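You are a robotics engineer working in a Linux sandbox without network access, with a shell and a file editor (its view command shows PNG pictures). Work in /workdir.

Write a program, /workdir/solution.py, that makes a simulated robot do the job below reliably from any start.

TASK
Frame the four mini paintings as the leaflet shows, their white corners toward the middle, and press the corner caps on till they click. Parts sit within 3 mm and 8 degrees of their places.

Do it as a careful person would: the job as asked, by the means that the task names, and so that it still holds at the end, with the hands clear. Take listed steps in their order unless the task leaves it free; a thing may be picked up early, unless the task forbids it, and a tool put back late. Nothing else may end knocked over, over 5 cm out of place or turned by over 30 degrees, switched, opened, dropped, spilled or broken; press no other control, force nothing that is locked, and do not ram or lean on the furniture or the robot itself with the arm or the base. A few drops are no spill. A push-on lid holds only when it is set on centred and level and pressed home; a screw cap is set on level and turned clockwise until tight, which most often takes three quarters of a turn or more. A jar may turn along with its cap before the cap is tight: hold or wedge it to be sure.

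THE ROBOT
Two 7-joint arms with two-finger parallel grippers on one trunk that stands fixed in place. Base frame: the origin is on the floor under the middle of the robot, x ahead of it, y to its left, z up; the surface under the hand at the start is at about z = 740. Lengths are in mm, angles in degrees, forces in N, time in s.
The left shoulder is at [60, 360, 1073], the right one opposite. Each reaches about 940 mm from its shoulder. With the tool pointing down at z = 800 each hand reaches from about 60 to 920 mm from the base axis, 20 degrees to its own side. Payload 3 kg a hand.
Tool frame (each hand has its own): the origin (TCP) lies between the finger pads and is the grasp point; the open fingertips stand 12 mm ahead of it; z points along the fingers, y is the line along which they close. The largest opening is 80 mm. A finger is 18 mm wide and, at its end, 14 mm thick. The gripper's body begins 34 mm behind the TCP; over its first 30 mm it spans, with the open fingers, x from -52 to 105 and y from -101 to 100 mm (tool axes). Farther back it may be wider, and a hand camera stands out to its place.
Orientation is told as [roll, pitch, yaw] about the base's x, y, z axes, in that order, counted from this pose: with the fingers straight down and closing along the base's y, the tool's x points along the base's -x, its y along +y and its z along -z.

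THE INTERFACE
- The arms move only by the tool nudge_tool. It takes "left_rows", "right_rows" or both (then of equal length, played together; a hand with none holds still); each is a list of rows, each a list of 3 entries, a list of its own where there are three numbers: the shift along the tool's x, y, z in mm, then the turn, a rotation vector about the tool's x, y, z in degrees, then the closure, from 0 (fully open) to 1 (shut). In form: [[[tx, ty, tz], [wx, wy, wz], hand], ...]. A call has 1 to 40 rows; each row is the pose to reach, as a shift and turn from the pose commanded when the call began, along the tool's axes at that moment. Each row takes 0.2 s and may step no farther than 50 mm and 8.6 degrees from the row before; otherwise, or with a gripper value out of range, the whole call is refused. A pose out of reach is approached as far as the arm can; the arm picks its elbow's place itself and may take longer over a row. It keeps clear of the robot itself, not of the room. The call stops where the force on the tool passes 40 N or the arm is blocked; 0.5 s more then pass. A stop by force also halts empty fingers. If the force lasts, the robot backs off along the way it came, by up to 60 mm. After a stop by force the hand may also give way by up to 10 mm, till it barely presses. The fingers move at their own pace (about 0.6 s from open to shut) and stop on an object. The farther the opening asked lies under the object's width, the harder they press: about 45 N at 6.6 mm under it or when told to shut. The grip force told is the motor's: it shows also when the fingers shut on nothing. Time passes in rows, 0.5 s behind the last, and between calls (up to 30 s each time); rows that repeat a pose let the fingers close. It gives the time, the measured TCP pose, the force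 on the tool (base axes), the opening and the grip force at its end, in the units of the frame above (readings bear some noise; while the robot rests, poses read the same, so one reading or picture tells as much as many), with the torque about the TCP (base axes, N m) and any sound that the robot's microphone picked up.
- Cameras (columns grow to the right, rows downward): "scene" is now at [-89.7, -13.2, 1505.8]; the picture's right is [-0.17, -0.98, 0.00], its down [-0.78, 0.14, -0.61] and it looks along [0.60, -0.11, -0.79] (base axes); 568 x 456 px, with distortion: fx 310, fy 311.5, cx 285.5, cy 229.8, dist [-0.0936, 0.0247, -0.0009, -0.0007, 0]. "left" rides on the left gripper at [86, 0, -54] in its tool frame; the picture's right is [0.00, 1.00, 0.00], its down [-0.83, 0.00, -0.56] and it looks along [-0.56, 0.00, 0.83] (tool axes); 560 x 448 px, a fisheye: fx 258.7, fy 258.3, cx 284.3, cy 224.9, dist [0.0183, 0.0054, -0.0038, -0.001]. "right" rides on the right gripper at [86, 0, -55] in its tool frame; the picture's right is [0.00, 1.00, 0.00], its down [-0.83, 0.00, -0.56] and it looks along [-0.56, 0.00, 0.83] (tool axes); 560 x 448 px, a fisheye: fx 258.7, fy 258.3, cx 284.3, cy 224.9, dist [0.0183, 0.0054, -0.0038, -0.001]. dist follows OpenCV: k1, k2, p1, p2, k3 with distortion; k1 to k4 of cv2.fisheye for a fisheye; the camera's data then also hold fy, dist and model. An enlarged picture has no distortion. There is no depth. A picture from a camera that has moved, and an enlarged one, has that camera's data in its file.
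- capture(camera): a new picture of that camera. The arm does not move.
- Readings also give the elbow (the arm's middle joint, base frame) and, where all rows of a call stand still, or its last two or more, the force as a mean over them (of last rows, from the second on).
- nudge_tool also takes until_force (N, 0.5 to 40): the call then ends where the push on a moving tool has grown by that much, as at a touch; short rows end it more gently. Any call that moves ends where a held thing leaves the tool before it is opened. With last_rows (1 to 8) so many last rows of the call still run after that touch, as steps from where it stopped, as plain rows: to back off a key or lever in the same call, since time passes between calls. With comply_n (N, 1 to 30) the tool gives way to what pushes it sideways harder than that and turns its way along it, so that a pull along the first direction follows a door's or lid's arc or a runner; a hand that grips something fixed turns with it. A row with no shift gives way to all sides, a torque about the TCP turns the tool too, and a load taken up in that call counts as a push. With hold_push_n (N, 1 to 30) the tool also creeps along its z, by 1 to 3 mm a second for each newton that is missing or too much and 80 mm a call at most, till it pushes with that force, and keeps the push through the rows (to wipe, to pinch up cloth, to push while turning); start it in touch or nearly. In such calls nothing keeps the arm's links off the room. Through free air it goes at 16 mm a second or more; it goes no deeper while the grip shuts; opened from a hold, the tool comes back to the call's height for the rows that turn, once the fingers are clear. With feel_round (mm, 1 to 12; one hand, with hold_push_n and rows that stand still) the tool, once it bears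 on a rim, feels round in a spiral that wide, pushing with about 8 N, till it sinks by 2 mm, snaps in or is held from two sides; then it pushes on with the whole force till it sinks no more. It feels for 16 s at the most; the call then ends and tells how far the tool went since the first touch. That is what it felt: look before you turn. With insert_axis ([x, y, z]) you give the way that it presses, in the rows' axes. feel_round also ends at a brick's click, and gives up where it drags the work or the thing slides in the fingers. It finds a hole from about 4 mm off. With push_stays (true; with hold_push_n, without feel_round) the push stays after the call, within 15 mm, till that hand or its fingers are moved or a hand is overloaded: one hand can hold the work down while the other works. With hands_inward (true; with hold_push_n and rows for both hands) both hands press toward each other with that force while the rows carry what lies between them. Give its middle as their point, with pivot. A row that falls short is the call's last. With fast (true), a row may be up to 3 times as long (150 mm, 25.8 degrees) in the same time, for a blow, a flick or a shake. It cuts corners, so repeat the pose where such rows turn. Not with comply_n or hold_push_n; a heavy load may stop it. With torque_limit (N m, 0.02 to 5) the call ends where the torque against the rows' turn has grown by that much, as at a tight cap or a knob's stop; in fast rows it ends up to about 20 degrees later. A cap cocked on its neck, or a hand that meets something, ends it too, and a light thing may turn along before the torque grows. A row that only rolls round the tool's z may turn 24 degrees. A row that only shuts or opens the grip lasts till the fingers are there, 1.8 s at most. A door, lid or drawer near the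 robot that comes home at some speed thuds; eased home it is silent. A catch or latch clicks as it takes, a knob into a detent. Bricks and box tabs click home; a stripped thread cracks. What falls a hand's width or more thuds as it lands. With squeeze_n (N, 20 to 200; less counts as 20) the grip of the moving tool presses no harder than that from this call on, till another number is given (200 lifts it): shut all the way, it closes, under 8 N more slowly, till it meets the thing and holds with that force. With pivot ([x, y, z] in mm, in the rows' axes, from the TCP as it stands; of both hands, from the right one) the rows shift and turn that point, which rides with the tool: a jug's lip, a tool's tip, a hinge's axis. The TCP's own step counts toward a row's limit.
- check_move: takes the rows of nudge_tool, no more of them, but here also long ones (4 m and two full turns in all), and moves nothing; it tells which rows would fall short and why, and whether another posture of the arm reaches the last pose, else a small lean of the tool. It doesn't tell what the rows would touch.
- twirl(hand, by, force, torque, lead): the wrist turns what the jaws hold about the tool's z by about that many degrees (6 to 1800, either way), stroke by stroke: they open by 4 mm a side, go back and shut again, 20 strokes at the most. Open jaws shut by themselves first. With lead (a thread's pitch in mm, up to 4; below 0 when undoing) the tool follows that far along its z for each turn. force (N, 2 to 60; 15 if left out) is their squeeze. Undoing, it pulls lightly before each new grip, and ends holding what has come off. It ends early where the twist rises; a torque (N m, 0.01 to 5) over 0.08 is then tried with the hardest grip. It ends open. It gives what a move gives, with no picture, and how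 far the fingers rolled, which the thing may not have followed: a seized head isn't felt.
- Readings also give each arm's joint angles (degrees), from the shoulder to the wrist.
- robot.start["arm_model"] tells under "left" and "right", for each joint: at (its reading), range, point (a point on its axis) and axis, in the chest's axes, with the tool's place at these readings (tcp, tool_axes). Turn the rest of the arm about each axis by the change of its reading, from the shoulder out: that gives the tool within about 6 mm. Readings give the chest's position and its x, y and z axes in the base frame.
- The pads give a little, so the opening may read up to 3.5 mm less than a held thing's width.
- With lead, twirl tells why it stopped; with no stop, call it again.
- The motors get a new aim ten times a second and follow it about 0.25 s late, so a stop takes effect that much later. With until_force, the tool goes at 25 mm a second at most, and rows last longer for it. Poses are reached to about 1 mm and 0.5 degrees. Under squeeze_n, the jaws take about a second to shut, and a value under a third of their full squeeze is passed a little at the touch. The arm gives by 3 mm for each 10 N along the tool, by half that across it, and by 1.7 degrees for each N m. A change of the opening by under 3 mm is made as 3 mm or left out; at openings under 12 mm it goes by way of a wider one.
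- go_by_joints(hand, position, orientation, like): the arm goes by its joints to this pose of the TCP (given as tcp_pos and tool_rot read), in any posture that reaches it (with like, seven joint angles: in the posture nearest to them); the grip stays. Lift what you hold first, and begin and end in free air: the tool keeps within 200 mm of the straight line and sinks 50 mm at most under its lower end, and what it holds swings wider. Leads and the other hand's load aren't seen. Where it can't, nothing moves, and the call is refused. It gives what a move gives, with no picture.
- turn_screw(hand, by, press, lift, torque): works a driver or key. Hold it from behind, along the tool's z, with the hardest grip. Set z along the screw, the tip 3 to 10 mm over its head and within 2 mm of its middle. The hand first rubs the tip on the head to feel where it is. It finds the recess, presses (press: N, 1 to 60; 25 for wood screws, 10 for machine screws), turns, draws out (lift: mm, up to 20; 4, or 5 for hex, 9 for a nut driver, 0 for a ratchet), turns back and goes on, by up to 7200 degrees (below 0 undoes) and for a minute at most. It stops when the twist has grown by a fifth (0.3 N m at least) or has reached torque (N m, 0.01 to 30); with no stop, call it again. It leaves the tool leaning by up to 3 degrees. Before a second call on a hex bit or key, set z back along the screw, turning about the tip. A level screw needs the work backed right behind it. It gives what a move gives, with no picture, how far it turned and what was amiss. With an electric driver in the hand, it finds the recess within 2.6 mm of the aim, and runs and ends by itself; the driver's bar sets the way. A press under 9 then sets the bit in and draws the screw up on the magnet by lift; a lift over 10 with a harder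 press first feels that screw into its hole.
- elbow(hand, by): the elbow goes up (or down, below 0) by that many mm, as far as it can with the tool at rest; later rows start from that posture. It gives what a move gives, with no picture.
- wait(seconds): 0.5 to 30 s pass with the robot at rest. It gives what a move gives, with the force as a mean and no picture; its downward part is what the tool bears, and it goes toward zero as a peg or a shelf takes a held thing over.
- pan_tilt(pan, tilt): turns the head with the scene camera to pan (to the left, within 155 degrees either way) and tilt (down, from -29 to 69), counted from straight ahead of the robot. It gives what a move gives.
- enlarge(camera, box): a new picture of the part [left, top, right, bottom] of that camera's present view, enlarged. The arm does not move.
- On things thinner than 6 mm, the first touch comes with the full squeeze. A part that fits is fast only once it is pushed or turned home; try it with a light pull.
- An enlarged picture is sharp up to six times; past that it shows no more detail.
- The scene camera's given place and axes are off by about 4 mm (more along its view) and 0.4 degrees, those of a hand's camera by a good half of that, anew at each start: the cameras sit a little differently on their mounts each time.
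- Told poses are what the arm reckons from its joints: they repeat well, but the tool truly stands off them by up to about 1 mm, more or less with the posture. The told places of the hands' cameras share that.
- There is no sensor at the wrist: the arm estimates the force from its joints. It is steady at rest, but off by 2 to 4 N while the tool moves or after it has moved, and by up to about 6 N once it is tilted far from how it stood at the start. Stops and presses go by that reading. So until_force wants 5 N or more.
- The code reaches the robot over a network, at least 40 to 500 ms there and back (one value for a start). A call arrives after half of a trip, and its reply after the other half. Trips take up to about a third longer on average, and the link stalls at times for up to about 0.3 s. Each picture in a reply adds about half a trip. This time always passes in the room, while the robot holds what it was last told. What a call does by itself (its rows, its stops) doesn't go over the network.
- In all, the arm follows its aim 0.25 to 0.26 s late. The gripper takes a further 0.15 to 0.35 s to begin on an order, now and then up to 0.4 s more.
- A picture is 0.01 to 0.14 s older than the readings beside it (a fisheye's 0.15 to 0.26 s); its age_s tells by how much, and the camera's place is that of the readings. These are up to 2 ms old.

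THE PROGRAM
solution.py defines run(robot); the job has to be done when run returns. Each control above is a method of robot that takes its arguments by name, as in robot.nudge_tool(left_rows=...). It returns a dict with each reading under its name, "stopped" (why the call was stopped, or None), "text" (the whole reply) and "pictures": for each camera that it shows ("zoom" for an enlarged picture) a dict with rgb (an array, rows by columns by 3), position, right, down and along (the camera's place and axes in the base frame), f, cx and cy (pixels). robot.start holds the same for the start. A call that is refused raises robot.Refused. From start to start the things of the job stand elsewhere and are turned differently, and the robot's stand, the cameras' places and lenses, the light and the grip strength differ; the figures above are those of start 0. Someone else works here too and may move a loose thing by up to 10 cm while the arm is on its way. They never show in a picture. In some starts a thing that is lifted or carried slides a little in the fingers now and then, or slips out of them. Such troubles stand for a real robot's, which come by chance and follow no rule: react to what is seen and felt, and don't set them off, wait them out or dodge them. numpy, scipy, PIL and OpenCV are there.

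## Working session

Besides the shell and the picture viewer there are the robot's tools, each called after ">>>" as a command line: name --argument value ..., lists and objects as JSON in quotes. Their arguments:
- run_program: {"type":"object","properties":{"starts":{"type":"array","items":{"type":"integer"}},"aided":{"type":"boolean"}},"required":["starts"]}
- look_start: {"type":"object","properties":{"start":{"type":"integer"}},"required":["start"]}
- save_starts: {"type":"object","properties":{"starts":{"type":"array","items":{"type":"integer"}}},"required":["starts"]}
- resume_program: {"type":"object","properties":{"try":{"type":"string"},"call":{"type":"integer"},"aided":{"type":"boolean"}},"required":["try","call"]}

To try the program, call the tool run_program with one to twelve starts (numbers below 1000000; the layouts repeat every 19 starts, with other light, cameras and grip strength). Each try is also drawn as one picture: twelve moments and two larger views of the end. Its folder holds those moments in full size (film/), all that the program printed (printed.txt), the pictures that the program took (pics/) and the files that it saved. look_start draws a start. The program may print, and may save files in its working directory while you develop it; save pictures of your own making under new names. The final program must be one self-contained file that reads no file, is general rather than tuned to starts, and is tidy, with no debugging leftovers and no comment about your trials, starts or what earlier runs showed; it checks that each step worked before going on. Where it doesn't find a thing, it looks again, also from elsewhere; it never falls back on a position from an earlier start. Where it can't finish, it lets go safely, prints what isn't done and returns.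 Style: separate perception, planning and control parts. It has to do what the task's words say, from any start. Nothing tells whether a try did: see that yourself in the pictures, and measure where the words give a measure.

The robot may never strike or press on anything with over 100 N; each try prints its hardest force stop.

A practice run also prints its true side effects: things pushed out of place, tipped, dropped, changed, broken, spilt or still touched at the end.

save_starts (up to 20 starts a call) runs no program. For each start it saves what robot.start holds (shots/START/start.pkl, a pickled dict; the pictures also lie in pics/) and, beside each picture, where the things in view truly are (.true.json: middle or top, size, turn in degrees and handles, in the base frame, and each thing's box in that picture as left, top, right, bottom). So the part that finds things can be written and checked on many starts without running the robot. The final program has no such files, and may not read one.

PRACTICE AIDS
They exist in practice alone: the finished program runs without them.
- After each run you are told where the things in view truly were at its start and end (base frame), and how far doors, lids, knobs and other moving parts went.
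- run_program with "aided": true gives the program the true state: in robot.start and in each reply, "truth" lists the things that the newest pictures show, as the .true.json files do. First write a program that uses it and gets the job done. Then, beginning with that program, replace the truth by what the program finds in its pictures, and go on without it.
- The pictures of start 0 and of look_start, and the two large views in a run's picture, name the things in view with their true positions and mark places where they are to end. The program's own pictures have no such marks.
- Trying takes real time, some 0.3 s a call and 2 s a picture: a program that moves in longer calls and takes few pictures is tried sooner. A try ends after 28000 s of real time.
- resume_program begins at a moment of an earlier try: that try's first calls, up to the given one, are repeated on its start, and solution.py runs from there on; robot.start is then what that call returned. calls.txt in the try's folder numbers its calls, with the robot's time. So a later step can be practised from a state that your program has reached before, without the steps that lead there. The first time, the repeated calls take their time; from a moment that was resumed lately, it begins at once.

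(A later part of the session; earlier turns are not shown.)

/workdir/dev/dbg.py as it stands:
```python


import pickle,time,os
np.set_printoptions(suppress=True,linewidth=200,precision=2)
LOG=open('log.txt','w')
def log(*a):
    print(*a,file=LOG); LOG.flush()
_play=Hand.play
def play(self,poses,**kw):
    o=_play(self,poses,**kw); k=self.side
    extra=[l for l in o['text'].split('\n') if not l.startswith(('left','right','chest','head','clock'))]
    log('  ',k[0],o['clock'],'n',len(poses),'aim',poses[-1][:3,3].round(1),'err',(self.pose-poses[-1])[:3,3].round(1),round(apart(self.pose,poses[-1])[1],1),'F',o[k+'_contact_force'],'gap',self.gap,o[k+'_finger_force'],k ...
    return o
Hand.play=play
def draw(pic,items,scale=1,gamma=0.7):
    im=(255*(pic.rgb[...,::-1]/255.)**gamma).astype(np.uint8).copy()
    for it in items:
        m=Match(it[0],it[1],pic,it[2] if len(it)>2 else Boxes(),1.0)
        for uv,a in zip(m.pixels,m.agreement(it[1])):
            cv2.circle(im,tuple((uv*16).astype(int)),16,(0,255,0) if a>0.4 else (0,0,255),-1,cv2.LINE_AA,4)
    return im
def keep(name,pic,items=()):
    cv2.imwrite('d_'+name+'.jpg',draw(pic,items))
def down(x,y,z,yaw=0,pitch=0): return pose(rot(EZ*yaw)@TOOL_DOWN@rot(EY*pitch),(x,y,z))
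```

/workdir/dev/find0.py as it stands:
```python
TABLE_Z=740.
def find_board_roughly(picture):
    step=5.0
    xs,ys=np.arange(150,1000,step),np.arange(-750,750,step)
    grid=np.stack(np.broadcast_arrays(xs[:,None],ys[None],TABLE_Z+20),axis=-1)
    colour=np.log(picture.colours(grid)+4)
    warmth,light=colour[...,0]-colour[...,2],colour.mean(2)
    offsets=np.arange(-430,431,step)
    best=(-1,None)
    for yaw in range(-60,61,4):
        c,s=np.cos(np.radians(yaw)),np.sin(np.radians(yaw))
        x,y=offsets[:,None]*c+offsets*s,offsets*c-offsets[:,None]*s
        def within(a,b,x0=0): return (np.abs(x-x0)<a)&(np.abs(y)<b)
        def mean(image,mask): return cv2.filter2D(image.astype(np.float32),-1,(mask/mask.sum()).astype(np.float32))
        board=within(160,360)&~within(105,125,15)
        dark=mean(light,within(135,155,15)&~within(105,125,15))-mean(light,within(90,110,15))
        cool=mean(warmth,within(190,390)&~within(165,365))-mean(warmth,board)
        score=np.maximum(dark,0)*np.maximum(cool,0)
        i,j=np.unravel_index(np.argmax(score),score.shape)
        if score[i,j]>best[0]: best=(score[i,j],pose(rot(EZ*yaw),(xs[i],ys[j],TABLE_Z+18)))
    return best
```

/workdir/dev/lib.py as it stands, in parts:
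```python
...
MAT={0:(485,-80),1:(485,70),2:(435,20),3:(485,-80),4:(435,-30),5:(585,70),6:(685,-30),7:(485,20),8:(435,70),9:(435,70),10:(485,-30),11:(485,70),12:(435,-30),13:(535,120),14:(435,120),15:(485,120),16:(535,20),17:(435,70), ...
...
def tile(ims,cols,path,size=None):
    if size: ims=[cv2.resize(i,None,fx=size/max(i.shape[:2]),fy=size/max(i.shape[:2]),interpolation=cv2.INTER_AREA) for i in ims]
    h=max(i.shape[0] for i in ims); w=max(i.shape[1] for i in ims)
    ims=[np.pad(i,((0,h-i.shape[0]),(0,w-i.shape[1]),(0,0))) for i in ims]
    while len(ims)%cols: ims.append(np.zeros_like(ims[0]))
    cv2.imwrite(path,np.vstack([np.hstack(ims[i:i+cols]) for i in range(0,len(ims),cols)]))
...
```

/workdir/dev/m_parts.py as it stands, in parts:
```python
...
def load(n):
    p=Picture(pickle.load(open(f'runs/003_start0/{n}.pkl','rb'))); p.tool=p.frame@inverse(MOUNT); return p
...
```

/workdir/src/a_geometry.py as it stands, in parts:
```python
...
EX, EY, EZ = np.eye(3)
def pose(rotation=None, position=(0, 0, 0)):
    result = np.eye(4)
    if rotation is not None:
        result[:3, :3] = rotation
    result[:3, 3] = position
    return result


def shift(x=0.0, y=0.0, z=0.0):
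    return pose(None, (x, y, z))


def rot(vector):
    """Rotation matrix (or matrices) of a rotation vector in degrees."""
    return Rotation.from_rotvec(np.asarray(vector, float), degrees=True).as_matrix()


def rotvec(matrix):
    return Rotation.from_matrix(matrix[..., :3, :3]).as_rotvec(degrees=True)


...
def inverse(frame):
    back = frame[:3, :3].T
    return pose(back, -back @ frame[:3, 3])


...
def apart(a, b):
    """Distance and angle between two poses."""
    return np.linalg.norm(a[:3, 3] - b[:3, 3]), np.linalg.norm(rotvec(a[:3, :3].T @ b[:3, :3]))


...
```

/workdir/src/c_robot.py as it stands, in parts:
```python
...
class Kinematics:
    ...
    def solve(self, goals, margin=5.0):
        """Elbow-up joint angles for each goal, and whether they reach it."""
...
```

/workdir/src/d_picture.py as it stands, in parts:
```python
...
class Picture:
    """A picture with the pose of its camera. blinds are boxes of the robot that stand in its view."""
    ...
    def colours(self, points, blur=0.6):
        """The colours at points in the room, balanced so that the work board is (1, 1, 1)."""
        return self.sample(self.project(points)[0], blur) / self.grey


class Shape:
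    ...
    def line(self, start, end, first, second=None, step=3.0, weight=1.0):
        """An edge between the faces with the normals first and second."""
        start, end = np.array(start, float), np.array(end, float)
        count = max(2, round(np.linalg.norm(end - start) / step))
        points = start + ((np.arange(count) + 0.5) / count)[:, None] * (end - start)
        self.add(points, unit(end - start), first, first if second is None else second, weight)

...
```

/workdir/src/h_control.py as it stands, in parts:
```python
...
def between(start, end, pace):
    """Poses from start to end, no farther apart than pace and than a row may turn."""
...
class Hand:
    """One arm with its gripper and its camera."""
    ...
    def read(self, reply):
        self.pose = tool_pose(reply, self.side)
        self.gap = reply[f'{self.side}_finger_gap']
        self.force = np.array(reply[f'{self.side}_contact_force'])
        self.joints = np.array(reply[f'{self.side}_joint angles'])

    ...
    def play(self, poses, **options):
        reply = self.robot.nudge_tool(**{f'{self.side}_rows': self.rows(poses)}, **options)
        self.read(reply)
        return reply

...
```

View /workdir/v/a.jpg

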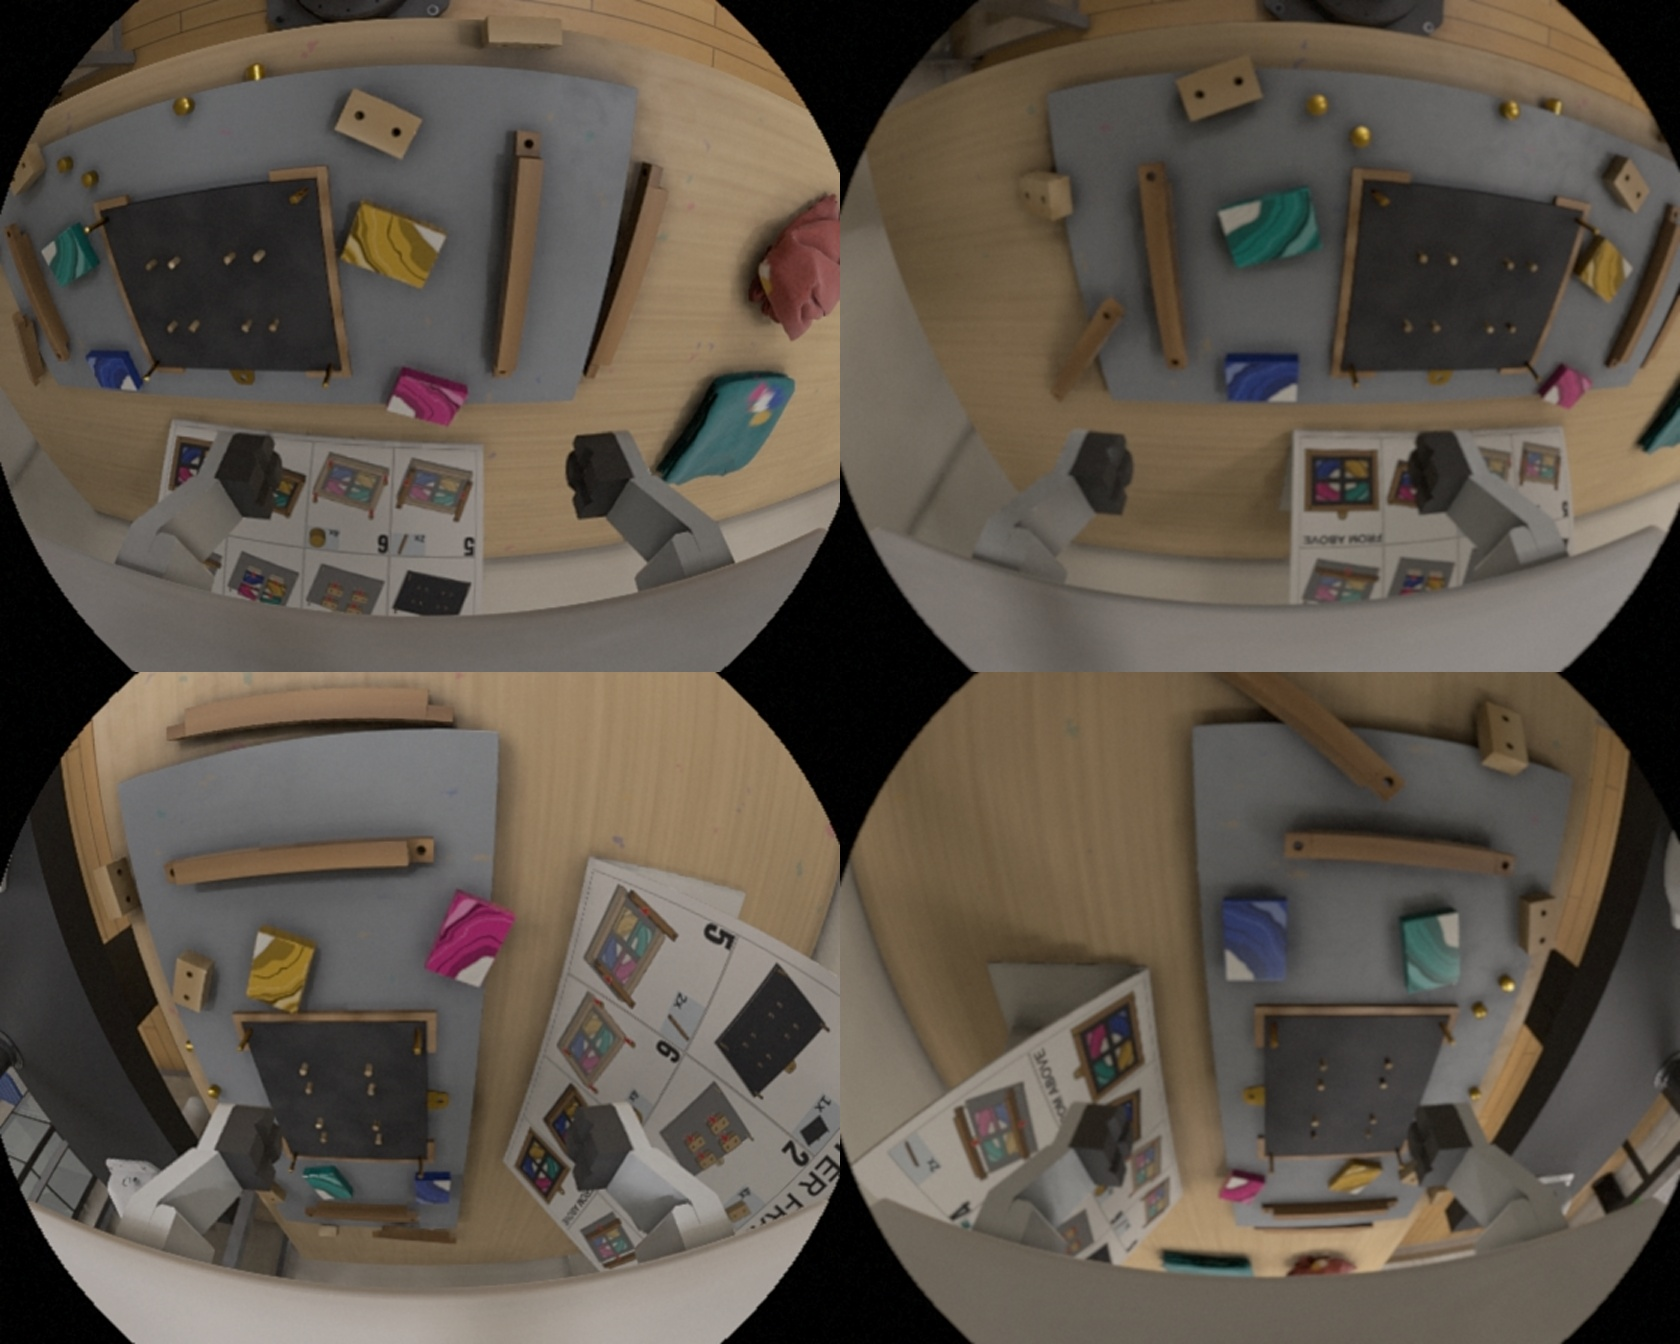

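```bash
cd /workdir; cat > dev/t.py <<'EOF'
exec(open('/workdir/dev/lib.py').read())
ims=[]
for s in (0,1,4,5,6,13,14,18):
    d=pickle.load(open(f'data/survey{s}.pkl','rb'))
    p=Picture(d['scene']); mx,my=MAT[s]
    xs=np.arange(700,-400,-4.); ys=np.arange(900,-900,-4.)
    g=np.stack(np.broadcast_arrays(xs[:,None]+mx,ys[None]+my,740.),-1)
    im=(255*(p.colours(g)[...,::-1]/255)**0.7).astype(np.uint8).copy()
    for y in (-500,-600,-700): cv2.line(im,(int((900-y)/4),0),(int((900-y)/4),8),(0,0,255),1)
    cv2.putText(im,f'{s} {MAT[s]}',(5,20),0,0.6,(0,0,255),2)
    ims.append(im)
tile(ims,3,'v/a.jpg')
EOF
python3 dev/t.py; grep -n "PRESS\|snap" runs/006_start17/log.txt | cut -c1-220 | head -24
```

```text
240:PRESS 12 [ 0.58 -0.81  4.82]
242:PRESS 20 [ 0.18 -0.87  4.72]
244:PRESS 30 [ 0.03 -1.63  4.53]
270:PRESS 12 [  0.63  -0.02 -13.08]
272:PRESS 20 [  0.78   0.13 -12.98]
274:PRESS 30 [  1.5   -0.25 -13.48]
```

View /workdir/v/a.jpg

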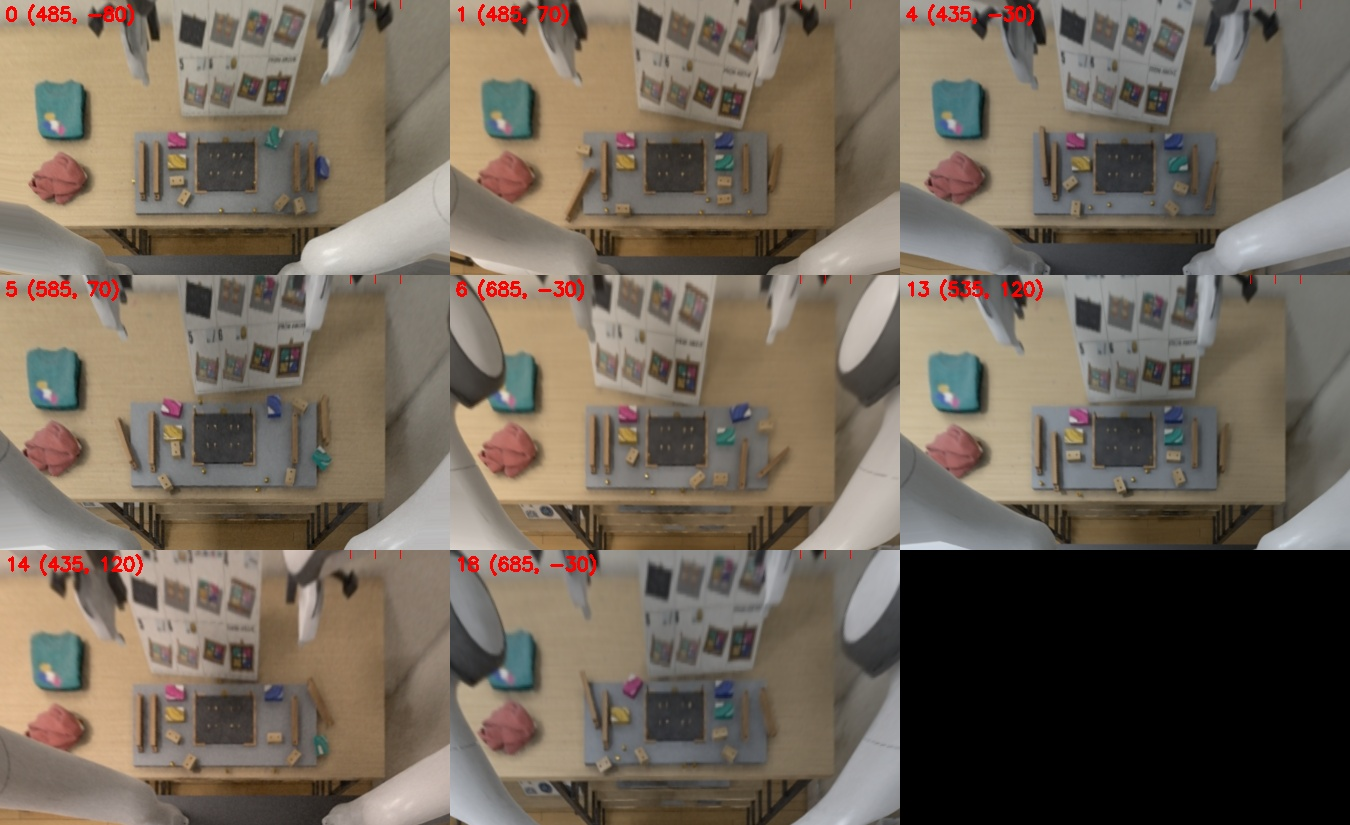

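```bash
cd /workdir; cat > dev/e5.py <<'EOF'
def play2(self,poses,**kw):
    if not hasattr(self,'aim'): self.aim=self.pose
    steps=inverse(self.aim)@np.array(poses)
    rows=[[s[:3,3].tolist(),rotvec(s).tolist(),1-self.opening/80] for s in steps]
    o=self.robot.nudge_tool(**{self.side+'_rows':rows},**kw); self.read(o); self.aim=poses[-1]
    extra=[l for l in o['text'].split('\n') if not l.startswith(('left_','right_','chest','head','clock'))]
    log('  ',self.side[0],o['clock'],'n',len(poses),'aim',poses[-1][:3,3].round(0),'err',(self.pose-poses[-1])[:3,3].round(2),rotvec(self.pose@inverse(poses[-1])).round(1),'q',self.joints.round(0),'el',np.round(o[self.side+'_elbow']),o['stopped'] or '',extra or '')
    if o['stopped'] or apart(self.pose,self.aim)[0]>3: self.aim=self.pose; log('RESET')
    return o
Hand.play=play2
def mv(h,*path,pace=45,**kw):
    a=getattr(h,'aim',h.pose)
    poses=[s for p,q in zip([a,*path],path) for s in between(p,q,pace)]
    while poses:
        o=h.play(poses[:20],**kw); poses=poses[20:]
    return o
def elb(h,by):
    try:
        o=h.robot.elbow(hand=h.side,by=by); h.read(o)
        log('ELBOW',by,o['clock'],'err',(h.pose-h.aim)[:3,3].round(2),'q',h.joints.round(0),np.round(o[h.side+'_elbow']),o['stopped'],[l for l in o['text'].split('\n') if not l.startswith(('left_','right_','chest','head','clock'))])
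    except h.robot.Refused as e: log('ELBOW refused',e)
def run(robot):
    start=int(os.getcwd().split('start')[-1])
    L,R=[Hand(robot,k) for k in ('left','right')]
    B=find_board_roughly(Picture(robot.start['pictures']['scene']))[1]@shift(15)
    log(B[:3,3])
    D=lambda *a: B@down(*a)
    if start in (14,6):
        mv(L,D(-60,330,260)); mv(R,D(-60,-330,260))
        for h in (R,L):
            s=h.outward
            elb(h,200)
            for a in ((0,200*s,120,0),(0,200*s,120,90),(0,0,120,170),(0,0,120,60),(-120,100*s,120,-60),(-120,100*s,120,-170),(-100,0,120,-60),(-130,220*s,120,0,20),(50,400*s,120,0,0),(50,400*s,120,80,0),(0,0,120,0,-25),(0,0,120,90,45),(0,0,120,0,0),(-60,330*s,260)):
                q,ok=h.kinematics.solve(D(*a)); log('GO',a,q[0].round(0),ok)
                mv(h,D(*a))
                if abs(h.joints[2])>20: elb(h,200)
            elb(h,200)
    else:
        mv(L,D(-60,330,260)); mv(R,D(-60,-330,260))
        mv(L,D(0,50,120))
        rng=np.random.default_rng(0)
        for i in range(8): mv(L,D(0,50,90+(i%2)*14),pace=5)
        for i in range(6): mv(L,D(*(rng.normal(size=2)*0.7+(0,50)),90),pace=5)
        for i in range(3): L.play([L.aim]*2)
        C=B@shift(-60,0,170)
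        def hp(h,x,pitch,flip):
            z=np.array([0,-h.outward*.7071,-.7071]); xx=np.array([np.sign(x),0,0])*flip
            return C@pose(np.column_stack([xx,np.cross(z,xx),z])@rot(EY*pitch*flip*-1),(x,0,0))
        for xs in (-1,1):
            for pl in (0,20):
                g=hp(L,xs*35,pl,1); log('L',xs,pl,g[:3,2],L.kinematics.solve(g)); mv(L,D(0,150,200,0 if xs<0 else -170),g)
                for pr in (0,20):
                    for x in (10,25,40,55,70):
                        g=hp(R,-xs*x,pr,1); R.pose=R.aim
                        q,ok=R.kinematics.solve(g)
                        res=[]
                        for yaw in ((0,) if xs>0 else (150,-150)):
                            o=robot.check_move(right_rows=R.rows([D(-60,-200,230,yaw/2),D(-60,-200,230,yaw),g@shift(z=-50),g])); res.append(o['text'][:150])
                        log('  CHECK sep',35+x,'pr',pr,ok,res)
            mv(L,D(0,150,200,0 if xs<0 else -170),D(0,150,200,-80))
EOF
cat src/a_geometry.py src/c_robot.py src/d_picture.py src/e_kit.py src/h_control.py dev/find0.py dev/dbg.py dev/e5.py > solution.py; python3 -c "import ast;ast.parse(open('/workdir/solution.py').read())"
```

```text
(no output)
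```

>>> run_program --starts '[14,6,1]' --aided true

```text
start 14: the program ran to its end; ended at 107 s after 50 calls; force stops 0; side effects: none; picture: runs/007_start14/film.png
truly, at the start (base frame, mm): spacer block middle [378.0, 314.0, 768.0], turned 59.0 degrees; teal mini painting middle [351.0, -258.0, 760.0], turned -167.0 degrees; spacer block middle [373.0, -73.0, 768.0], turned 91.0 degrees; pink mini painting middle [550.0, 310.0, 766.0], turned 90.0 degrees; spacer block middle [281.0, 253.0, 768.0], turned 149.0 degrees; blue mini painting middle [550.0, -70.0, 766.0], turned -90.0 degrees; spacer block middle [298.0, -146.0, 768.0], turned 141.0 degrees; gold mini painting middle [465.0, 310.0, 766.0], turned -90.0 degrees; long rail middle [435.0, 390.0, 770.0], turned 0.0 degrees; short rail middle [435.0, -150.0, 770.0], turned 0.0 degrees; long rail middle [435.0, 445.0, 770.0], turned 0.0 degrees; short rail middle [510.0, -250.0, 767.0], turned -146.0 degrees; corner cap middle [278.0, 322.0, 765.0], turned -8.0 degrees; corner cap middle [614.0, 144.0, 747.0], turned 67.0 degrees; corner cap middle [256.0, -79.0, 747.0], turned -86.0 degrees; corner cap middle [255.0, 111.0, 747.0], turned -10.0 degrees
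truly, at the end (base frame, mm): spacer block middle [378.0, 314.0, 768.0], turned 59.0 degrees; teal mini painting middle [351.0, -258.0, 760.0], turned -167.0 degrees; spacer block middle [373.0, -73.0, 768.0], turned 91.0 degrees; pink mini painting middle [550.0, 310.0, 766.0], turned 90.0 degrees; spacer block middle [281.0, 253.0, 768.0], turned 149.0 degrees; blue mini painting middle [550.0, -70.0, 766.0], turned -90.0 degrees; spacer block middle [298.0, -146.0, 768.0], turned 141.0 degrees; gold mini painting middle [465.0, 310.0, 766.0], turned -90.0 degrees; long rail middle [435.0, 390.0, 770.0], turned 0.0 degrees; short rail middle [435.0, -150.0, 770.0], turned 0.0 degrees; long rail middle [435.0, 445.0, 770.0], turned 0.0 degrees; short rail middle [510.0, -250.0, 767.0], turned -146.0 degrees; corner cap middle [278.0, 322.0, 765.0], turned -8.0 degrees; corner cap middle [614.0, 144.0, 747.0], turned 67.0 degrees; corner cap middle [256.0, -79.0, 747.0], turned -86.0 degrees; corner cap middle [255.0, 111.0, 747.0], turned -10.0 degrees

start 6: the program ran to its end; ended at 105 s after 45 calls; force stops 0; side effects: none; picture: runs/007_start6/film.png
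truly, at the start (base frame, mm): spacer block middle [631.0, 141.0, 768.0], turned 154.0 degrees; teal mini painting middle [715.0, -220.0, 766.0], turned 90.0 degrees; spacer block middle [753.0, -373.0, 768.0], turned -85.0 degrees; pink mini painting middle [800.0, 160.0, 766.0], turned 90.0 degrees; spacer block middle [545.0, -112.0, 768.0], turned -49.0 degrees; blue mini painting middle [808.0, -277.0, 766.0], turned 104.0 degrees; spacer block middle [549.0, -200.0, 768.0], turned -90.0 degrees; gold mini painting middle [715.0, 160.0, 766.0], turned -90.0 degrees; long rail middle [685.0, 240.0, 770.0], turned 0.0 degrees; short rail middle [602.0, -287.0, 770.0], turned -4.0 degrees; long rail middle [685.0, 295.0, 770.0], turned 0.0 degrees; short rail middle [614.0, -407.0, 766.0], turned -44.0 degrees; corner cap middle [539.0, 239.0, 765.0], turned 176.0 degrees; corner cap middle [563.0, 86.0, 765.0], turned 155.0 degrees; corner cap middle [518.0, -55.0, 747.0], turned -89.0 degrees; corner cap middle [514.0, 64.0, 747.0], turned 148.0 degrees
truly, at the end (base frame, mm): spacer block middle [631.0, 141.0, 768.0], turned 154.0 degrees; teal mini painting middle [715.0, -220.0, 766.0], turned 90.0 degrees; spacer block middle [753.0, -373.0, 768.0], turned -85.0 degrees; pink mini painting middle [800.0, 160.0, 766.0], turned 90.0 degrees; spacer block middle [545.0, -112.0, 768.0], turned -49.0 degrees; blue mini painting middle [808.0, -277.0, 766.0], turned 104.0 degrees; spacer block middle [549.0, -200.0, 768.0], turned -90.0 degrees; gold mini painting middle [715.0, 160.0, 766.0], turned -90.0 degrees; long rail middle [685.0, 240.0, 770.0], turned 0.0 degrees; short rail middle [602.0, -287.0, 770.0], turned -4.0 degrees; long rail middle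 [685.0, 295.0, 770.0], turned 0.0 degrees; short rail middle [614.0, -407.0, 766.0], turned -44.0 degrees; corner cap middle [539.0, 239.0, 765.0], turned 176.0 degrees; corner cap middle [563.0, 86.0, 765.0], turned 155.0 degrees; corner cap middle [518.0, -55.0, 747.0], turned -89.0 degrees; corner cap middle [514.0, 64.0, 747.0], turned 148.0 degrees

start 1: the program ran to its end; ended at 57 s after 86 calls; force stops 0; side effects: none; picture: runs/007_start1/film.png
truly, at the start (base frame, mm): spacer block middle [562.0, 420.0, 768.0], turned 76.0 degrees; teal mini painting middle [515.0, -120.0, 766.0], turned 90.0 degrees; spacer block middle [438.0, -120.0, 768.0], turned -94.0 degrees; pink mini painting middle [600.0, 260.0, 766.0], turned 90.0 degrees; spacer block middle [333.0, 269.0, 768.0], turned -92.0 degrees; blue mini painting middle [600.0, -120.0, 766.0], turned -90.0 degrees; spacer block middle [370.0, -120.0, 768.0], turned -85.0 degrees; gold mini painting middle [515.0, 260.0, 766.0], turned -90.0 degrees; long rail middle [485.0, 340.0, 770.0], turned 0.0 degrees; short rail middle [485.0, -200.0, 770.0], turned 0.0 degrees; long rail middle [393.0, 440.0, 768.0], turned -33.0 degrees; short rail middle [509.0, -321.0, 749.0], turned -11.0 degrees; corner cap middle [335.0, 335.0, 765.0], turned 90.0 degrees; corner cap middle [327.0, -220.0, 765.0], turned -108.0 degrees; corner cap middle [374.0, -59.0, 765.0], turned -125.0 degrees; corner cap middle [326.0, -33.0, 765.0], turned -64.0 degrees
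truly, at the end (base frame, mm): spacer block middle [562.0, 420.0, 768.0], turned 76.0 degrees; teal mini painting middle [515.0, -120.0, 766.0], turned 90.0 degrees; spacer block middle [438.0, -120.0, 768.0], turned -94.0 degrees; pink mini painting middle [600.0, 260.0, 766.0], turned 90.0 degrees; spacer block middle [333.0, 269.0, 768.0], turned -92.0 degrees; blue mini painting middle [600.0, -120.0, 766.0], turned -90.0 degrees; spacer block middle [370.0, -120.0, 768.0], turned -85.0 degrees; gold mini painting middle [515.0, 260.0, 766.0], turned -90.0 degrees; long rail middle [485.0, 340.0, 770.0], turned 0.0 degrees; short rail middle [485.0, -200.0, 770.0], turned 0.0 degrees; long rail middle [393.0, 440.0, 768.0], turned -33.0 degrees; short rail middle [509.0, -321.0, 749.0], turned -11.0 degrees; corner cap middle [335.0, 335.0, 765.0], turned 90.0 degrees; corner cap middle [327.0, -220.0, 765.0], turned -108.0 degrees; corner cap middle [374.0, -59.0, 765.0], turned -125.0 degrees; corner cap middle [326.0, -33.0, 765.0], turned -64.0 degrees
```

```bash
cd /workdir; grep -v "^GO" runs/007_start14/log.txt | cut -c1-230 | sed 's/  */ /g' | head -40; echo; cat runs/007_start1/log.txt | sed 's/  */ /g' | cut -c1-250 | head -52
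```

```text
[440. 120. 758.]
 l 1.4 n 2 aim [ 380. 450. 1018.] err [-1. -0.1 -0.2] [-0.2 0.1 0. ] q [ -7. -36. -9. 161. -6. 56. -11.] el [ -61. 359. 1376.] ["left joints allow a turn about the tool's z of: [240.0, -180.0]"]
 r 3.1 n 5 aim [ 380. -210. 1018.] err [-0.2 -0.2 -0.2] [0.1 0. 0. ] q [ 29. -31. -4. 158. -2. 54. 27.] el [ -19. -410. 1386.] ["right joints allow a turn about the tool's z of: [140.0, -280.0]"]
ELBOW 200 4.0 err [-0.3 0. -0.1] q [ 29. -31. -4. 158. -2. 54. 27.] [ -19. -410. 1386.] None ['right hand out of reach, approached as far as the arm can: row 1']
 r 5.6 n 5 aim [440. -80. 878.] err [ 0.3 -0.6 0. ] [-0.2 0.1 0. ] q [ 34. 7. 3. 143. -1. 30. 37.] el [ 159. -290. 1376.] ["right joints allow a turn about the tool's z of: [80.0, -250.0]"]
 r 8.4 n 11 aim [440. -80. 878.] err [-0.2 -0.2 -0.2] [-0.2 0. 0. ] q [ 25. 7. 11. 143. -3. 30. -51.] el [ 162. -295. 1376.] ["right joints allow a turn about the tool's z of: [170.0, -160.0]"]
 r 11.0 n 10 aim [440. 120. 878.] err [-0.7 0. -0.3] [-0.2 -0.2 0.1] q [ 31. 28. 22. 113. -16. 42. -108.] el [ 229. -224. 1318.] ["right joints allow a turn about the tool's z of: [270.0, -120.0]"]
ELBOW 200 11.9 err [-0.3 -0.3 -0.2] q [ 31. 28. 22. 113. -15. 42. -108.] [ 228. -225. 1318.] None ['right hand out of reach, approached as far as the arm can: row 1']
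 r 15.2 n 14 aim [440. 120. 878.] err [ 0.3 -0.4 -0.1] [ 0.2 -0.2 -0.4] q [ 49. 26. 3. 114. -2. 40. -7.] el [ 195. -198. 1322.] ["right joints allow a turn about the tool's z of: [160.0, -230.0]"]
 r 18.8 n 15 aim [320. 20. 878.] err [ 0.3 -0.3 0.3] [ 0.2 0.1 -0.4] q [ 67. 6. -11. 145. 2. 29. 114.] el [ 118. -264. 1380.] ["right joints allow a turn about the tool's z of: [0.0, -320.0]"]
 r 21.4 n 14 aim [320. 20. 878.] err [-0.1 0.4 0.3] [-0.1 -0.1 58.3] q [143. 71. -88. 138. 78. 74. 118.] el [-130. -114. 1175.] ['right hand out of reach, approached as far as the arm can: row 7 (row 7: joint 7 at its end
ELBOW 200 22.3 err [ 0.1 -0.3 0.1] q [143. 71. -88. 138. 78. 74. 118.] [-129. -114. 1175.] None ['right hand out of reach, approached as far as the arm can: row 1']
 r 25.7 n 14 aim [340. 120. 878.] err [-94.4 -30.4 -0.1] [ 0.1 0. 58.2] q [150. 57. -82. 134. 70. 63. 24.] el [-133. -152. 1235.] ["right joints allow a turn about the tool's z of: [0.0, -260.0]"]
RESET
ELBOW 200 28.0 err [ 0.3 -0.4 -0.3] q [101. 11. -32. 140. 11. 31. 62.] [ 79. -227. 1371.] None ['right hand out of reach, approached as far as the arm can: row 1']
 r 29.6 n 5 aim [ 310. -100. 878.] err [-0.5 -0.3 0.7] [ 0.2 -0.1 -0.2] q [ 82. -4. -41. 153. 15. 46. 29.] el [ 119. -326. 1392.] ["right joints allow a turn about the tool's z of: [90.0, -290.0]"]
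ELBOW 200 30.5 err [-0.5 0.1 0.7] q [ 82. -4. -41. 153. 15. 46. 30.] [ 119. -325. 1392.] None ['right hand out of reach, approached as far as the arm can: row 1']
 r 32.5 n 6 aim [ 490. -280. 878.] err [-1. -1.3 1.6] [-0.1 0. -0.3] q [ 63. 3. -52. 150. 5. 28. 7.] el [ 149. -328. 1386.] ["right joints allow a turn about the tool's z of: [150.0, -210.0]"]
ELBOW 200 33.4 err [-1.2 -1.1 1.4] q [ 63. 3. -52. 150. 5. 28. 7.] [ 149. -328. 1386.] None ['right hand out of reach, approached as far as the arm can: row 1']
 r 36.1 n 10 aim [ 490. -280. 878.] err [-1.5 -0.9 1.2] [-0. 0. -0.1] q [ 55. 3. -44. 150. 4. 28. -72.] el [ 150. -332. 1386.] ["right joints allow a turn about the tool's z of: [230.0, -130.0]"]
ELBOW 200 37.0 err [-1.5 -0.9 1.3] q [ 55. 3. -44. 150. 4. 28. -72.] [ 150. -332. 1386.] None ['right hand out of reach, approached as far as the arm can: row 1']
 r 40.6 n 11 aim [440. 120. 878.] err [ 0.9 -1.7 0.3] [-0.3 -0.1 -0.3] q [106. 36. -51. 124. 14. 20. 51.] el [ 57. -122. 1296.] ["right joints allow a turn about the tool's z of: [100.0, -300.0]"]
ELBOW 200 42.6 err [ 1.2 -1.9 0. ] q [ 61. 23. -9. 122. -41. 26. 90.] [ 167. -191. 1331.] None ['right hand out of reach, approached as far as the arm can: row 1']
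 r 46.7 n 14 aim [440. 120. 878.] err [ 0.7 -0.7 0.7] [ 0. 0.1 -0.3] q [ 51. 51. 13. 71. -29. 101. -22.] el [ 234. -120. 1210.] ["right joints allow a turn about the tool's z of: [150.0, -200.0]"]
 r 49.9 n 13 aim [440. 120. 878.] err [ 1. -0.9 0.3] [-0. -0.1 -0.6] q [ 46. 26. 6. 114. -4. 41. 55.] el [ 201. -203. 1322.] ["right joints allow a turn about the tool's z of: [100.0, -290.0]"]
 r 52.3 n 9 aim [ 380. -210. 1018.] err [-0.9 0.5 0.4] [ 0.2 -0.3 -0.2] q [ 29. -32. -4. 158. -3. 53. 28.] el [ -21. -412. 1385.] ["right joints allow a turn about the tool's z of: [140.0, -280.0]"]
ELBOW 200 53.2 err [-1.4 0. 0.5] q [ 29. -32. -4. 158. -3. 54. 28.] [ -21. -412. 1385.] None ['right hand out of reach, approached as far as the arm can: row 1']
ELBOW 200 54.1 err [-0.3 -0.3 -0.2] q [ -7. -36. -9. 161. -6. 55. -10.] [ -61. 359. 1376.] None ['left hand out of reach, approached as far as the arm can: row 1']
 l 55.7 n 5 aim [440. 320. 878.] err [-0.8 -0.4 -0.7] [0.1 0.3 0.1] q [ 4. -5. 2. 159. 0. 26. 6.] el [ 114. 353. 1395.] ["left joints allow a turn about the tool's z of: [220.0, -110.0]"]
 l 58.8 n 11 aim [440. 320. 878.] err [ 0.3 -0.3 -0.2] [-0. -0.1 0. ] q [ -2. -5. 9. 160. 2. 26. 95.] el [ 113. 350. 1395.] ["left joints allow a turn about the tool's z of: [310.0, -20.0]"]
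 l 61.5 n 10 aim [440. 120. 878.] err [ 0.1 63.5 -0.5] [ -0.1 0. -25.6] q [-61. -73. 90. 146. 80. 76. 119.] el [ -12. 55. 1166.] ['left hand out of reach, approached as far as the arm can: row 7 (row 7: joint 7 at its e
RESET
ELBOW 200 62.3 err [-0.1 -0.2 0.9] q [-61. -73. 90. 146. 80. 76. 119.] [ -13. 56. 1167.] None ['left hand out of reach, approached as far as the arm can: row 1']
 l 65.1 n 11 aim [440. 120. 878.] err [0.2 0.1 0.5] [-0.2 -0.1 -0.2] q [-59. -67. 92. 140. 77. 71. 43.] el [ -22. 67. 1192.] ["left joints allow a turn about the tool's z of: [290.0, -70.0]"]
ELBOW 200 67.2 err [0. 0.3 0.4] q [-77. -12. 112. 147. 22. 31. 77.] [ 112. 250. 1376.] None []
 l 72.3 n 15 aim [320. 220. 878.] err [ 0. -0.3 0.2] [-0.2 -0.1 -0.3] q [-29. -47. 76. 169. 67. 51. -76.] el [ -92. 184. 1302.] ["left joints allow a turn about the tool's z of: [160.0, -200.0]"]
ELBOW 200 73.9 err [-0.2 -0.1 0.4] q [ -4. -24. 43. 173. 35. 29. -55.] [ -11. 299. 1386.] None ['left hand out of reach, approached as far as the arm can: row 1']
 l 77.3 n 14 aim [320. 220. 878.] err [ 0.1 -0.5 0.6] [-0.2 -0. -0.2] q [ 2. -22. 35. 174. 28. 28. -161.] el [ -0. 316. 1391.] ["left joints allow a turn about the tool's z of: [50.0, -310.0]"]
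ELBOW 200 78.2 err [ 0.1 -0.4 0.6] q [ 2. -22. 35. 174. 28. 28. -160.] [ -0. 316. 1391.] None ['left hand out of reach, approached as far as the arm can: row 1']
 l 81.6 n 14 aim [340. 120. 878.] err [-0.8 0. 0.3] [-0.2 -0.1 0.2] q [-25. -19. 73. 160. 38. 31. -46.] el [ 19. 255. 1379.] ["left joints allow a turn about the tool's z of: [180.0, -180.0]"]

[495. 70. 758.]
 l 1.2 n 1 aim [ 435. 400. 1018.] err [-0.7 0.5 0.7] [-0.1 0. 0. ] q [ -7. -26. 1. 154. 1. 53. -7.] el [ -6. 351. 1393.] ["left joints allow a turn about the tool's z of: [250.0, -170.0]"]
 r 2.9 n 5 aim [ 435. -260. 1018.] err [ 0.2 0. -0.6] [ 0.2 -0.1 0. ] q [ 19. -24. -4. 152. -2. 52. 16.] el [ 10. -384. 1395.] ["right joints allow a turn about the tool's z of: [150.0, -270.0]"]
 l 5.3 n 8 aim [495. 120. 878.] err [-0.2 -0.2 -0.3] [ 0.1 0.1 -0.1] q [ 8. 11. 20. 138. -7. 32. 34.] el [ 191. 312. 1368.] ["left joints allow a turn about the tool's z of: [280.0, -90.0]"]
 l 7.1 n 6 aim [495. 120. 848.] err [ 0.3 0.1 -0.6] [0. 0. 0.] q [ 9. 16. 18. 138. -10. 28. 36.] el [ 214. 309. 1357.] ["left joints allow a turn about the tool's z of: [280.0, -90.0]"]
 l 8.3 n 3 aim [495. 120. 862.] err [ 0. 0.4 -0.2] [0. 0. 0.] q [ 9. 13. 19. 138. -9. 30. 35.] el [ 203. 311. 1363.] ["left joints allow a turn about the tool's z of: [280.0, -90.0]"]
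 l 9.6 n 3 aim [495. 120. 848.] err [ 0.1 0.3 -0.2] [0. 0. 0.] q [ 9. 15. 18. 138. -10. 28. 36.] el [ 213. 309. 1357.] ["left joints allow a turn about the tool's z of: [280.0, -90.0]"]
 l 10.8 n 3 aim [495. 120. 862.] err [ 0.1 0.4 -0.2] [0. 0. 0.] q [ 9. 13. 19. 138. -9. 30. 35.] el [ 203. 311. 1362.] ["left joints allow a turn about the tool's z of: [280.0, -90.0]"]
 l 12.1 n 3 aim [495. 120. 848.] err [ 0.2 0.3 -0.5] [0. 0. 0.] q [ 9. 16. 18. 138. -10. 28. 36.] el [ 213. 308. 1357.] ["left joints allow a turn about the tool's z of: [280.0, -90.0]"]
 l 13.3 n 3 aim [495. 120. 862.] err [ 0.2 0.3 -0.6] [0. 0. 0.] q [ 9. 13. 19. 138. -9. 30. 35.] el [ 203. 310. 1362.] ["left joints allow a turn about the tool's z of: [280.0, -90.0]"]
 l 14.6 n 3 aim [495. 120. 848.] err [0. 0.2 0.2] [0. 0. 0.] q [ 9. 15. 18. 138. -10. 28. 36.] el [ 213. 308. 1357.] ["left joints allow a turn about the tool's z of: [280.0, -90.0]"]
 l 15.9 n 3 aim [495. 120. 862.] err [0.2 0.5 0.2] [0. 0. 0.] q [ 9. 13. 19. 138. -9. 30. 35.] el [ 202. 310. 1363.] ["left joints allow a turn about the tool's z of: [280.0, -90.0]"]
 l 17.1 n 3 aim [495. 120. 848.] err [0.11 0.09 0.1 ] [0. 0. 0.] q [ 10. 15. 18. 138. -10. 28. 36.] el [ 213. 308. 1357.] ["left joints allow a turn about the tool's z of: [280.0, -90.0]"]
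 l 18.0 n 1 aim [495. 120. 848.] err [-0.25 0.13 0.2 ] [0. 0. 0.] q [ 10. 15. 18. 138. -10. 28. 36.] el [ 213. 308. 1357.] ["left joints allow a turn about the tool's z of: [280.0, -90.0]"]
 l 18.8 n 1 aim [495. 120. 848.] err [ 0.57 -0.05 0.2 ] [0. 0. 0.] q [ 10. 15. 18. 138. -10. 28. 36.] el [ 213. 308. 1357.] ["left joints allow a turn about the tool's z of: [280.0, -90.0]"]
 l 19.7 n 1 aim [496. 121. 848.] err [ 0.39 -0.26 0.2 ] [0. 0. 0.] q [ 10. 16. 18. 138. -10. 28. 36.] el [ 213. 308. 1357.] ["left joints allow a turn about the tool's z of: [280.0, -90.0]"]
 l 20.5 n 1 aim [495. 119. 848.] err [ 0.29 0.09 -0.1 ] [0. 0. 0.] q [ 10. 15. 18. 138. -10. 28. 36.] el [ 213. 308. 1357.] ["left joints allow a turn about the tool's z of: [280.0, -90.0]"]
 l 21.4 n 1 aim [495. 120. 848.] err [ 0.04 0.27 -0.2 ] [0. 0. 0.] q [ 10. 15. 18. 138. -10. 28. 36.] el [ 213. 308. 1357.] ["left joints allow a turn about the tool's z of: [280.0, -90.0]"]
 l 22.4 n 2 aim [495. 120. 848.] err [ 0.14 0.17 -0.1 ] [0. 0. 0.] q [ 10. 15. 18. 138. -10. 28. 36.] el [ 213. 308. 1357.] ["left joints allow a turn about the tool's z of: [280.0, -90.0]"]
 l 23.6 n 2 aim [495. 120. 848.] err [ 0.04 0.17 -0.1 ] [0. 0. 0.] q [ 10. 15. 18. 138. -10. 28. 36.] el [ 213. 308. 1357.] ["left joints allow a turn about the tool's z of: [280.0, -90.0]"]
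 l 24.7 n 2 aim [495. 120. 848.] err [ 0.04 0.17 -0.1 ] [0. 0. 0.] q [ 10. 15. 18. 138. -10. 28. 36.] el [ 213. 308. 1357.] ["left joints allow a turn about the tool's z of: [280.0, -90.0]"]
L -1 0 [ 0. -0.71 -0.71] (array([[ 25.41, -5.11, 8.48, 152.63, 85.92, 36.71, -40.95]]), array([ True]))
 l 27.4 n 10 aim [400. 70. 928.] err [ 0.3 0.4 -0.2] [ 0.2 -0.1 0. ] q [ 19. -5. 14. 153. 86. 37. -41.] el [ 101. 324. 1395.] ["left joints allow a turn about the tool's z of: [160.0, -160.0]"]
 CHECK sep 45 pr 0 [ True] ['right hand would fall short: row 3, 4 (row 3: joint 7 at its end (1 is at the shoulder); short by 19.0 mm and 38.0 degrees; another posture of the arm', 'right hand would fall short: row 2, 3, 4 (row 2: joint 2, 7 at its 
 CHECK sep 60 pr 0 [ True] ['right hand would fall short: row 3, 4 (row 3: joint 7 at its end (1 is at the shoulder); short by 20.0 mm and 38.0 degrees; another posture of the arm', 'right hand would fall short: row 2, 3, 4 (row 2: joint 2, 7 at its 
 CHECK sep 75 pr 0 [ True] ['right hand would fall short: row 3, 4 (row 3: joint 7 at its end (1 is at the shoulder); short by 20.0 mm and 38.0 degrees; another posture of the arm', 'right hand would fall short: row 2, 3, 4 (row 2: joint 2, 7 at its 
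 CHECK sep 90 pr 0 [ True] ['right hand would fall short: row 3, 4 (row 3: joint 7 at its end (1 is at the shoulder); short by 20.0 mm and 38.0 degrees; another posture of the arm', 'right hand would fall short: row 2, 3, 4 (row 2: joint 2, 7 at its 
 CHECK sep 105 pr 0 [ True] ['right hand would fall short: row 3, 4 (row 3: joint 7 at its end (1 is at the shoulder); short by 21.0 mm and 38.0 degrees; another posture of the arm', 'right hand would fall short: row 2, 3, 4 (row 2: joint 2, 7 at its
 CHECK sep 45 pr 20 [ True] ['right hand would fall short: row 3, 4 (row 3: joint 7 at its end (1 is at the shoulder); short by 21.0 mm and 39.0 degrees; another posture of the arm', 'right hand would fall short: row 2, 3, 4 (row 2: joint 2, 7 at its
 CHECK sep 60 pr 20 [ True] ['right hand would fall short: row 3, 4 (row 3: joint 7 at its end (1 is at the shoulder); short by 22.0 mm and 40.0 degrees; another posture of the arm', 'right hand would fall short: row 2, 3, 4 (row 2: joint 2, 7 at its
 CHECK sep 75 pr 20 [ True] ['right hand would fall short: row 3, 4 (row 3: joint 7 at its end (1 is at the shoulder); short by 22.0 mm and 40.0 degrees; another posture of the arm', 'right hand would fall short: row 2, 3, 4 (row 2: joint 2, 7 at its
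 CHECK sep 90 pr 20 [ True] ['right hand would fall short: row 3, 4 (row 3: joint 7 at its end (1 is at the shoulder); short by 24.0 mm and 41.0 degrees; another posture of the arm', 'right hand would fall short: row 2, 3, 4 (row 2: joint 2, 7 at its
 CHECK sep 105 pr 20 [ True] ['right hand would fall short: row 3, 4 (row 3: joint 7 at its end (1 is at the shoulder); short by 25.0 mm and 41.0 degrees; another posture of the arm', 'right hand would fall short: row 2, 3, 4 (row 2: joint 2, 7 at it
L -1 20 [ 0.34 -0.66 -0.66] (array([[ 31.4 , -5.99, 10.16, 152.87, 128.44, 21.17, -72.98]]), array([ True]))
 l 33.5 n 12 aim [400. 70. 928.] err [-0.2 0.8 -0.5] [ 0.3 -0.1 0. ] q [ 28. -6. 14. 153. 129. 21. -73.] el [ 92. 321. 1396.] ["left joints allow a turn about the tool's z of: [140.0, -190.0]"]
 CHECK sep 45 pr 0 [ True] ['right hand would fall short: row 3, 4 (row 3: joint 7 at its end (1 is at the shoulder); short by 19.0 mm and 38.0 degrees; another posture of the arm', 'right hand would fall short: row 2, 3, 4 (row 2: joint 2, 7 at its 
 CHECK sep 60 pr 0 [ True] ['right hand would fall short: row 3, 4 (row 3: joint 7 at its end (1 is at the shoulder); short by 20.0 mm and 38.0 degrees; another posture of the arm', 'right hand would fall short: row 2, 3, 4 (row 2: joint 2, 7 at its 
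 CHECK sep 75 pr 0 [ True] ['right hand would fall short: row 3, 4 (row 3: joint 7 at its end (1 is at the shoulder); short by 20.0 mm and 38.0 degrees; another posture of the arm', 'right hand would fall short: row 2, 3, 4 (row 2: joint 2, 7 at its 
 CHECK sep 90 pr 0 [ True] ['right hand would fall short: row 3, 4 (row 3: joint 7 at its end (1 is at the shoulder); short by 20.0 mm and 38.0 degrees; another posture of the arm', 'right hand would fall short: row 2, 3, 4 (row 2: joint 2, 7 at its 
 CHECK sep 105 pr 0 [ True] ['right hand would fall short: row 3, 4 (row 3: joint 7 at its end (1 is at the shoulder); short by 21.0 mm and 38.0 degrees; another posture of the arm', 'right hand would fall short: row 2, 3, 4 (row 2: joint 2, 7 at its
 CHECK sep 45 pr 20 [ True] ['right hand would fall short: row 3, 4 (row 3: joint 7 at its end (1 is at the shoulder); short by 21.0 mm and 39.0 degrees; another posture of the arm', 'right hand would fall short: row 2, 3, 4 (row 2: joint 2, 7 at its
 CHECK sep 60 pr 20 [ True] ['right hand would fall short: row 3, 4 (row 3: joint 7 at its end (1 is at the shoulder); short by 22.0 mm and 40.0 degrees; another posture of the arm', 'right hand would fall short: row 2, 3, 4 (row 2: joint 2, 7 at its
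 CHECK sep 75 pr 20 [ True] ['right hand would fall short: row 3, 4 (row 3: joint 7 at its end (1 is at the shoulder); short by 22.0 mm and 40.0 degrees; another posture of the arm', 'right hand would fall short: row 2, 3, 4 (row 2: joint 2, 7 at its
 CHECK sep 90 pr 20 [ True] ['right hand would fall short: row 3, 4 (row 3: joint 7 at its end (1 is at the shoulder); short by 24.0 mm and 41.0 degrees; another posture of the arm', 'right hand would fall short: row 2, 3, 4 (row 2: joint 2, 7 at its
 CHECK sep 105 pr 20 [ True] ['right hand would fall short: row 3, 4 (row 3: joint 7 at its end (1 is at the shoulder); short by 25.0 mm and 41.0 degrees; another posture of the arm', 'right hand would fall short: row 2, 3, 4 (row 2: joint 2, 7 at it
 l 40.2 n 16 aim [495. 220. 958.] err [ 0.3 0.4 -0.1] [ 0.1 0. -0.1] q [ 5. -6. 13. 144. 2. 42. -64.] el [ 107. 338. 1395.] ["left joints allow a turn about the tool's z of: [140.0, -180.0]"]
L 1 0 [ 0. -0.71 -0.71] (array([[ -55.04, 26.61, 84.78, 145.49, 51.65, 17.61, -203.65]]), array([False]))
 l 46.0 n 17 aim [470. 70. 928.] err [-0.2 -0.1 -0.6] [ 0.2 0.1 -0.1] q [ 121. -42. -97. 149. 6. 10. -170.] el [ 243. 507. 1300.] ["left joints allow a turn about the tool's z of: [90.0, -330.0]"]
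 CHECK sep 45 pr 0 [ True] ['every row is in reach']
 CHECK sep 60 pr 0 [ True] ['every row is in reach']
 CHECK sep 75 pr 0 [ True] ['every row is in reach']
 CHECK sep 90 pr 0 [ True] ['every row is in reach']
```

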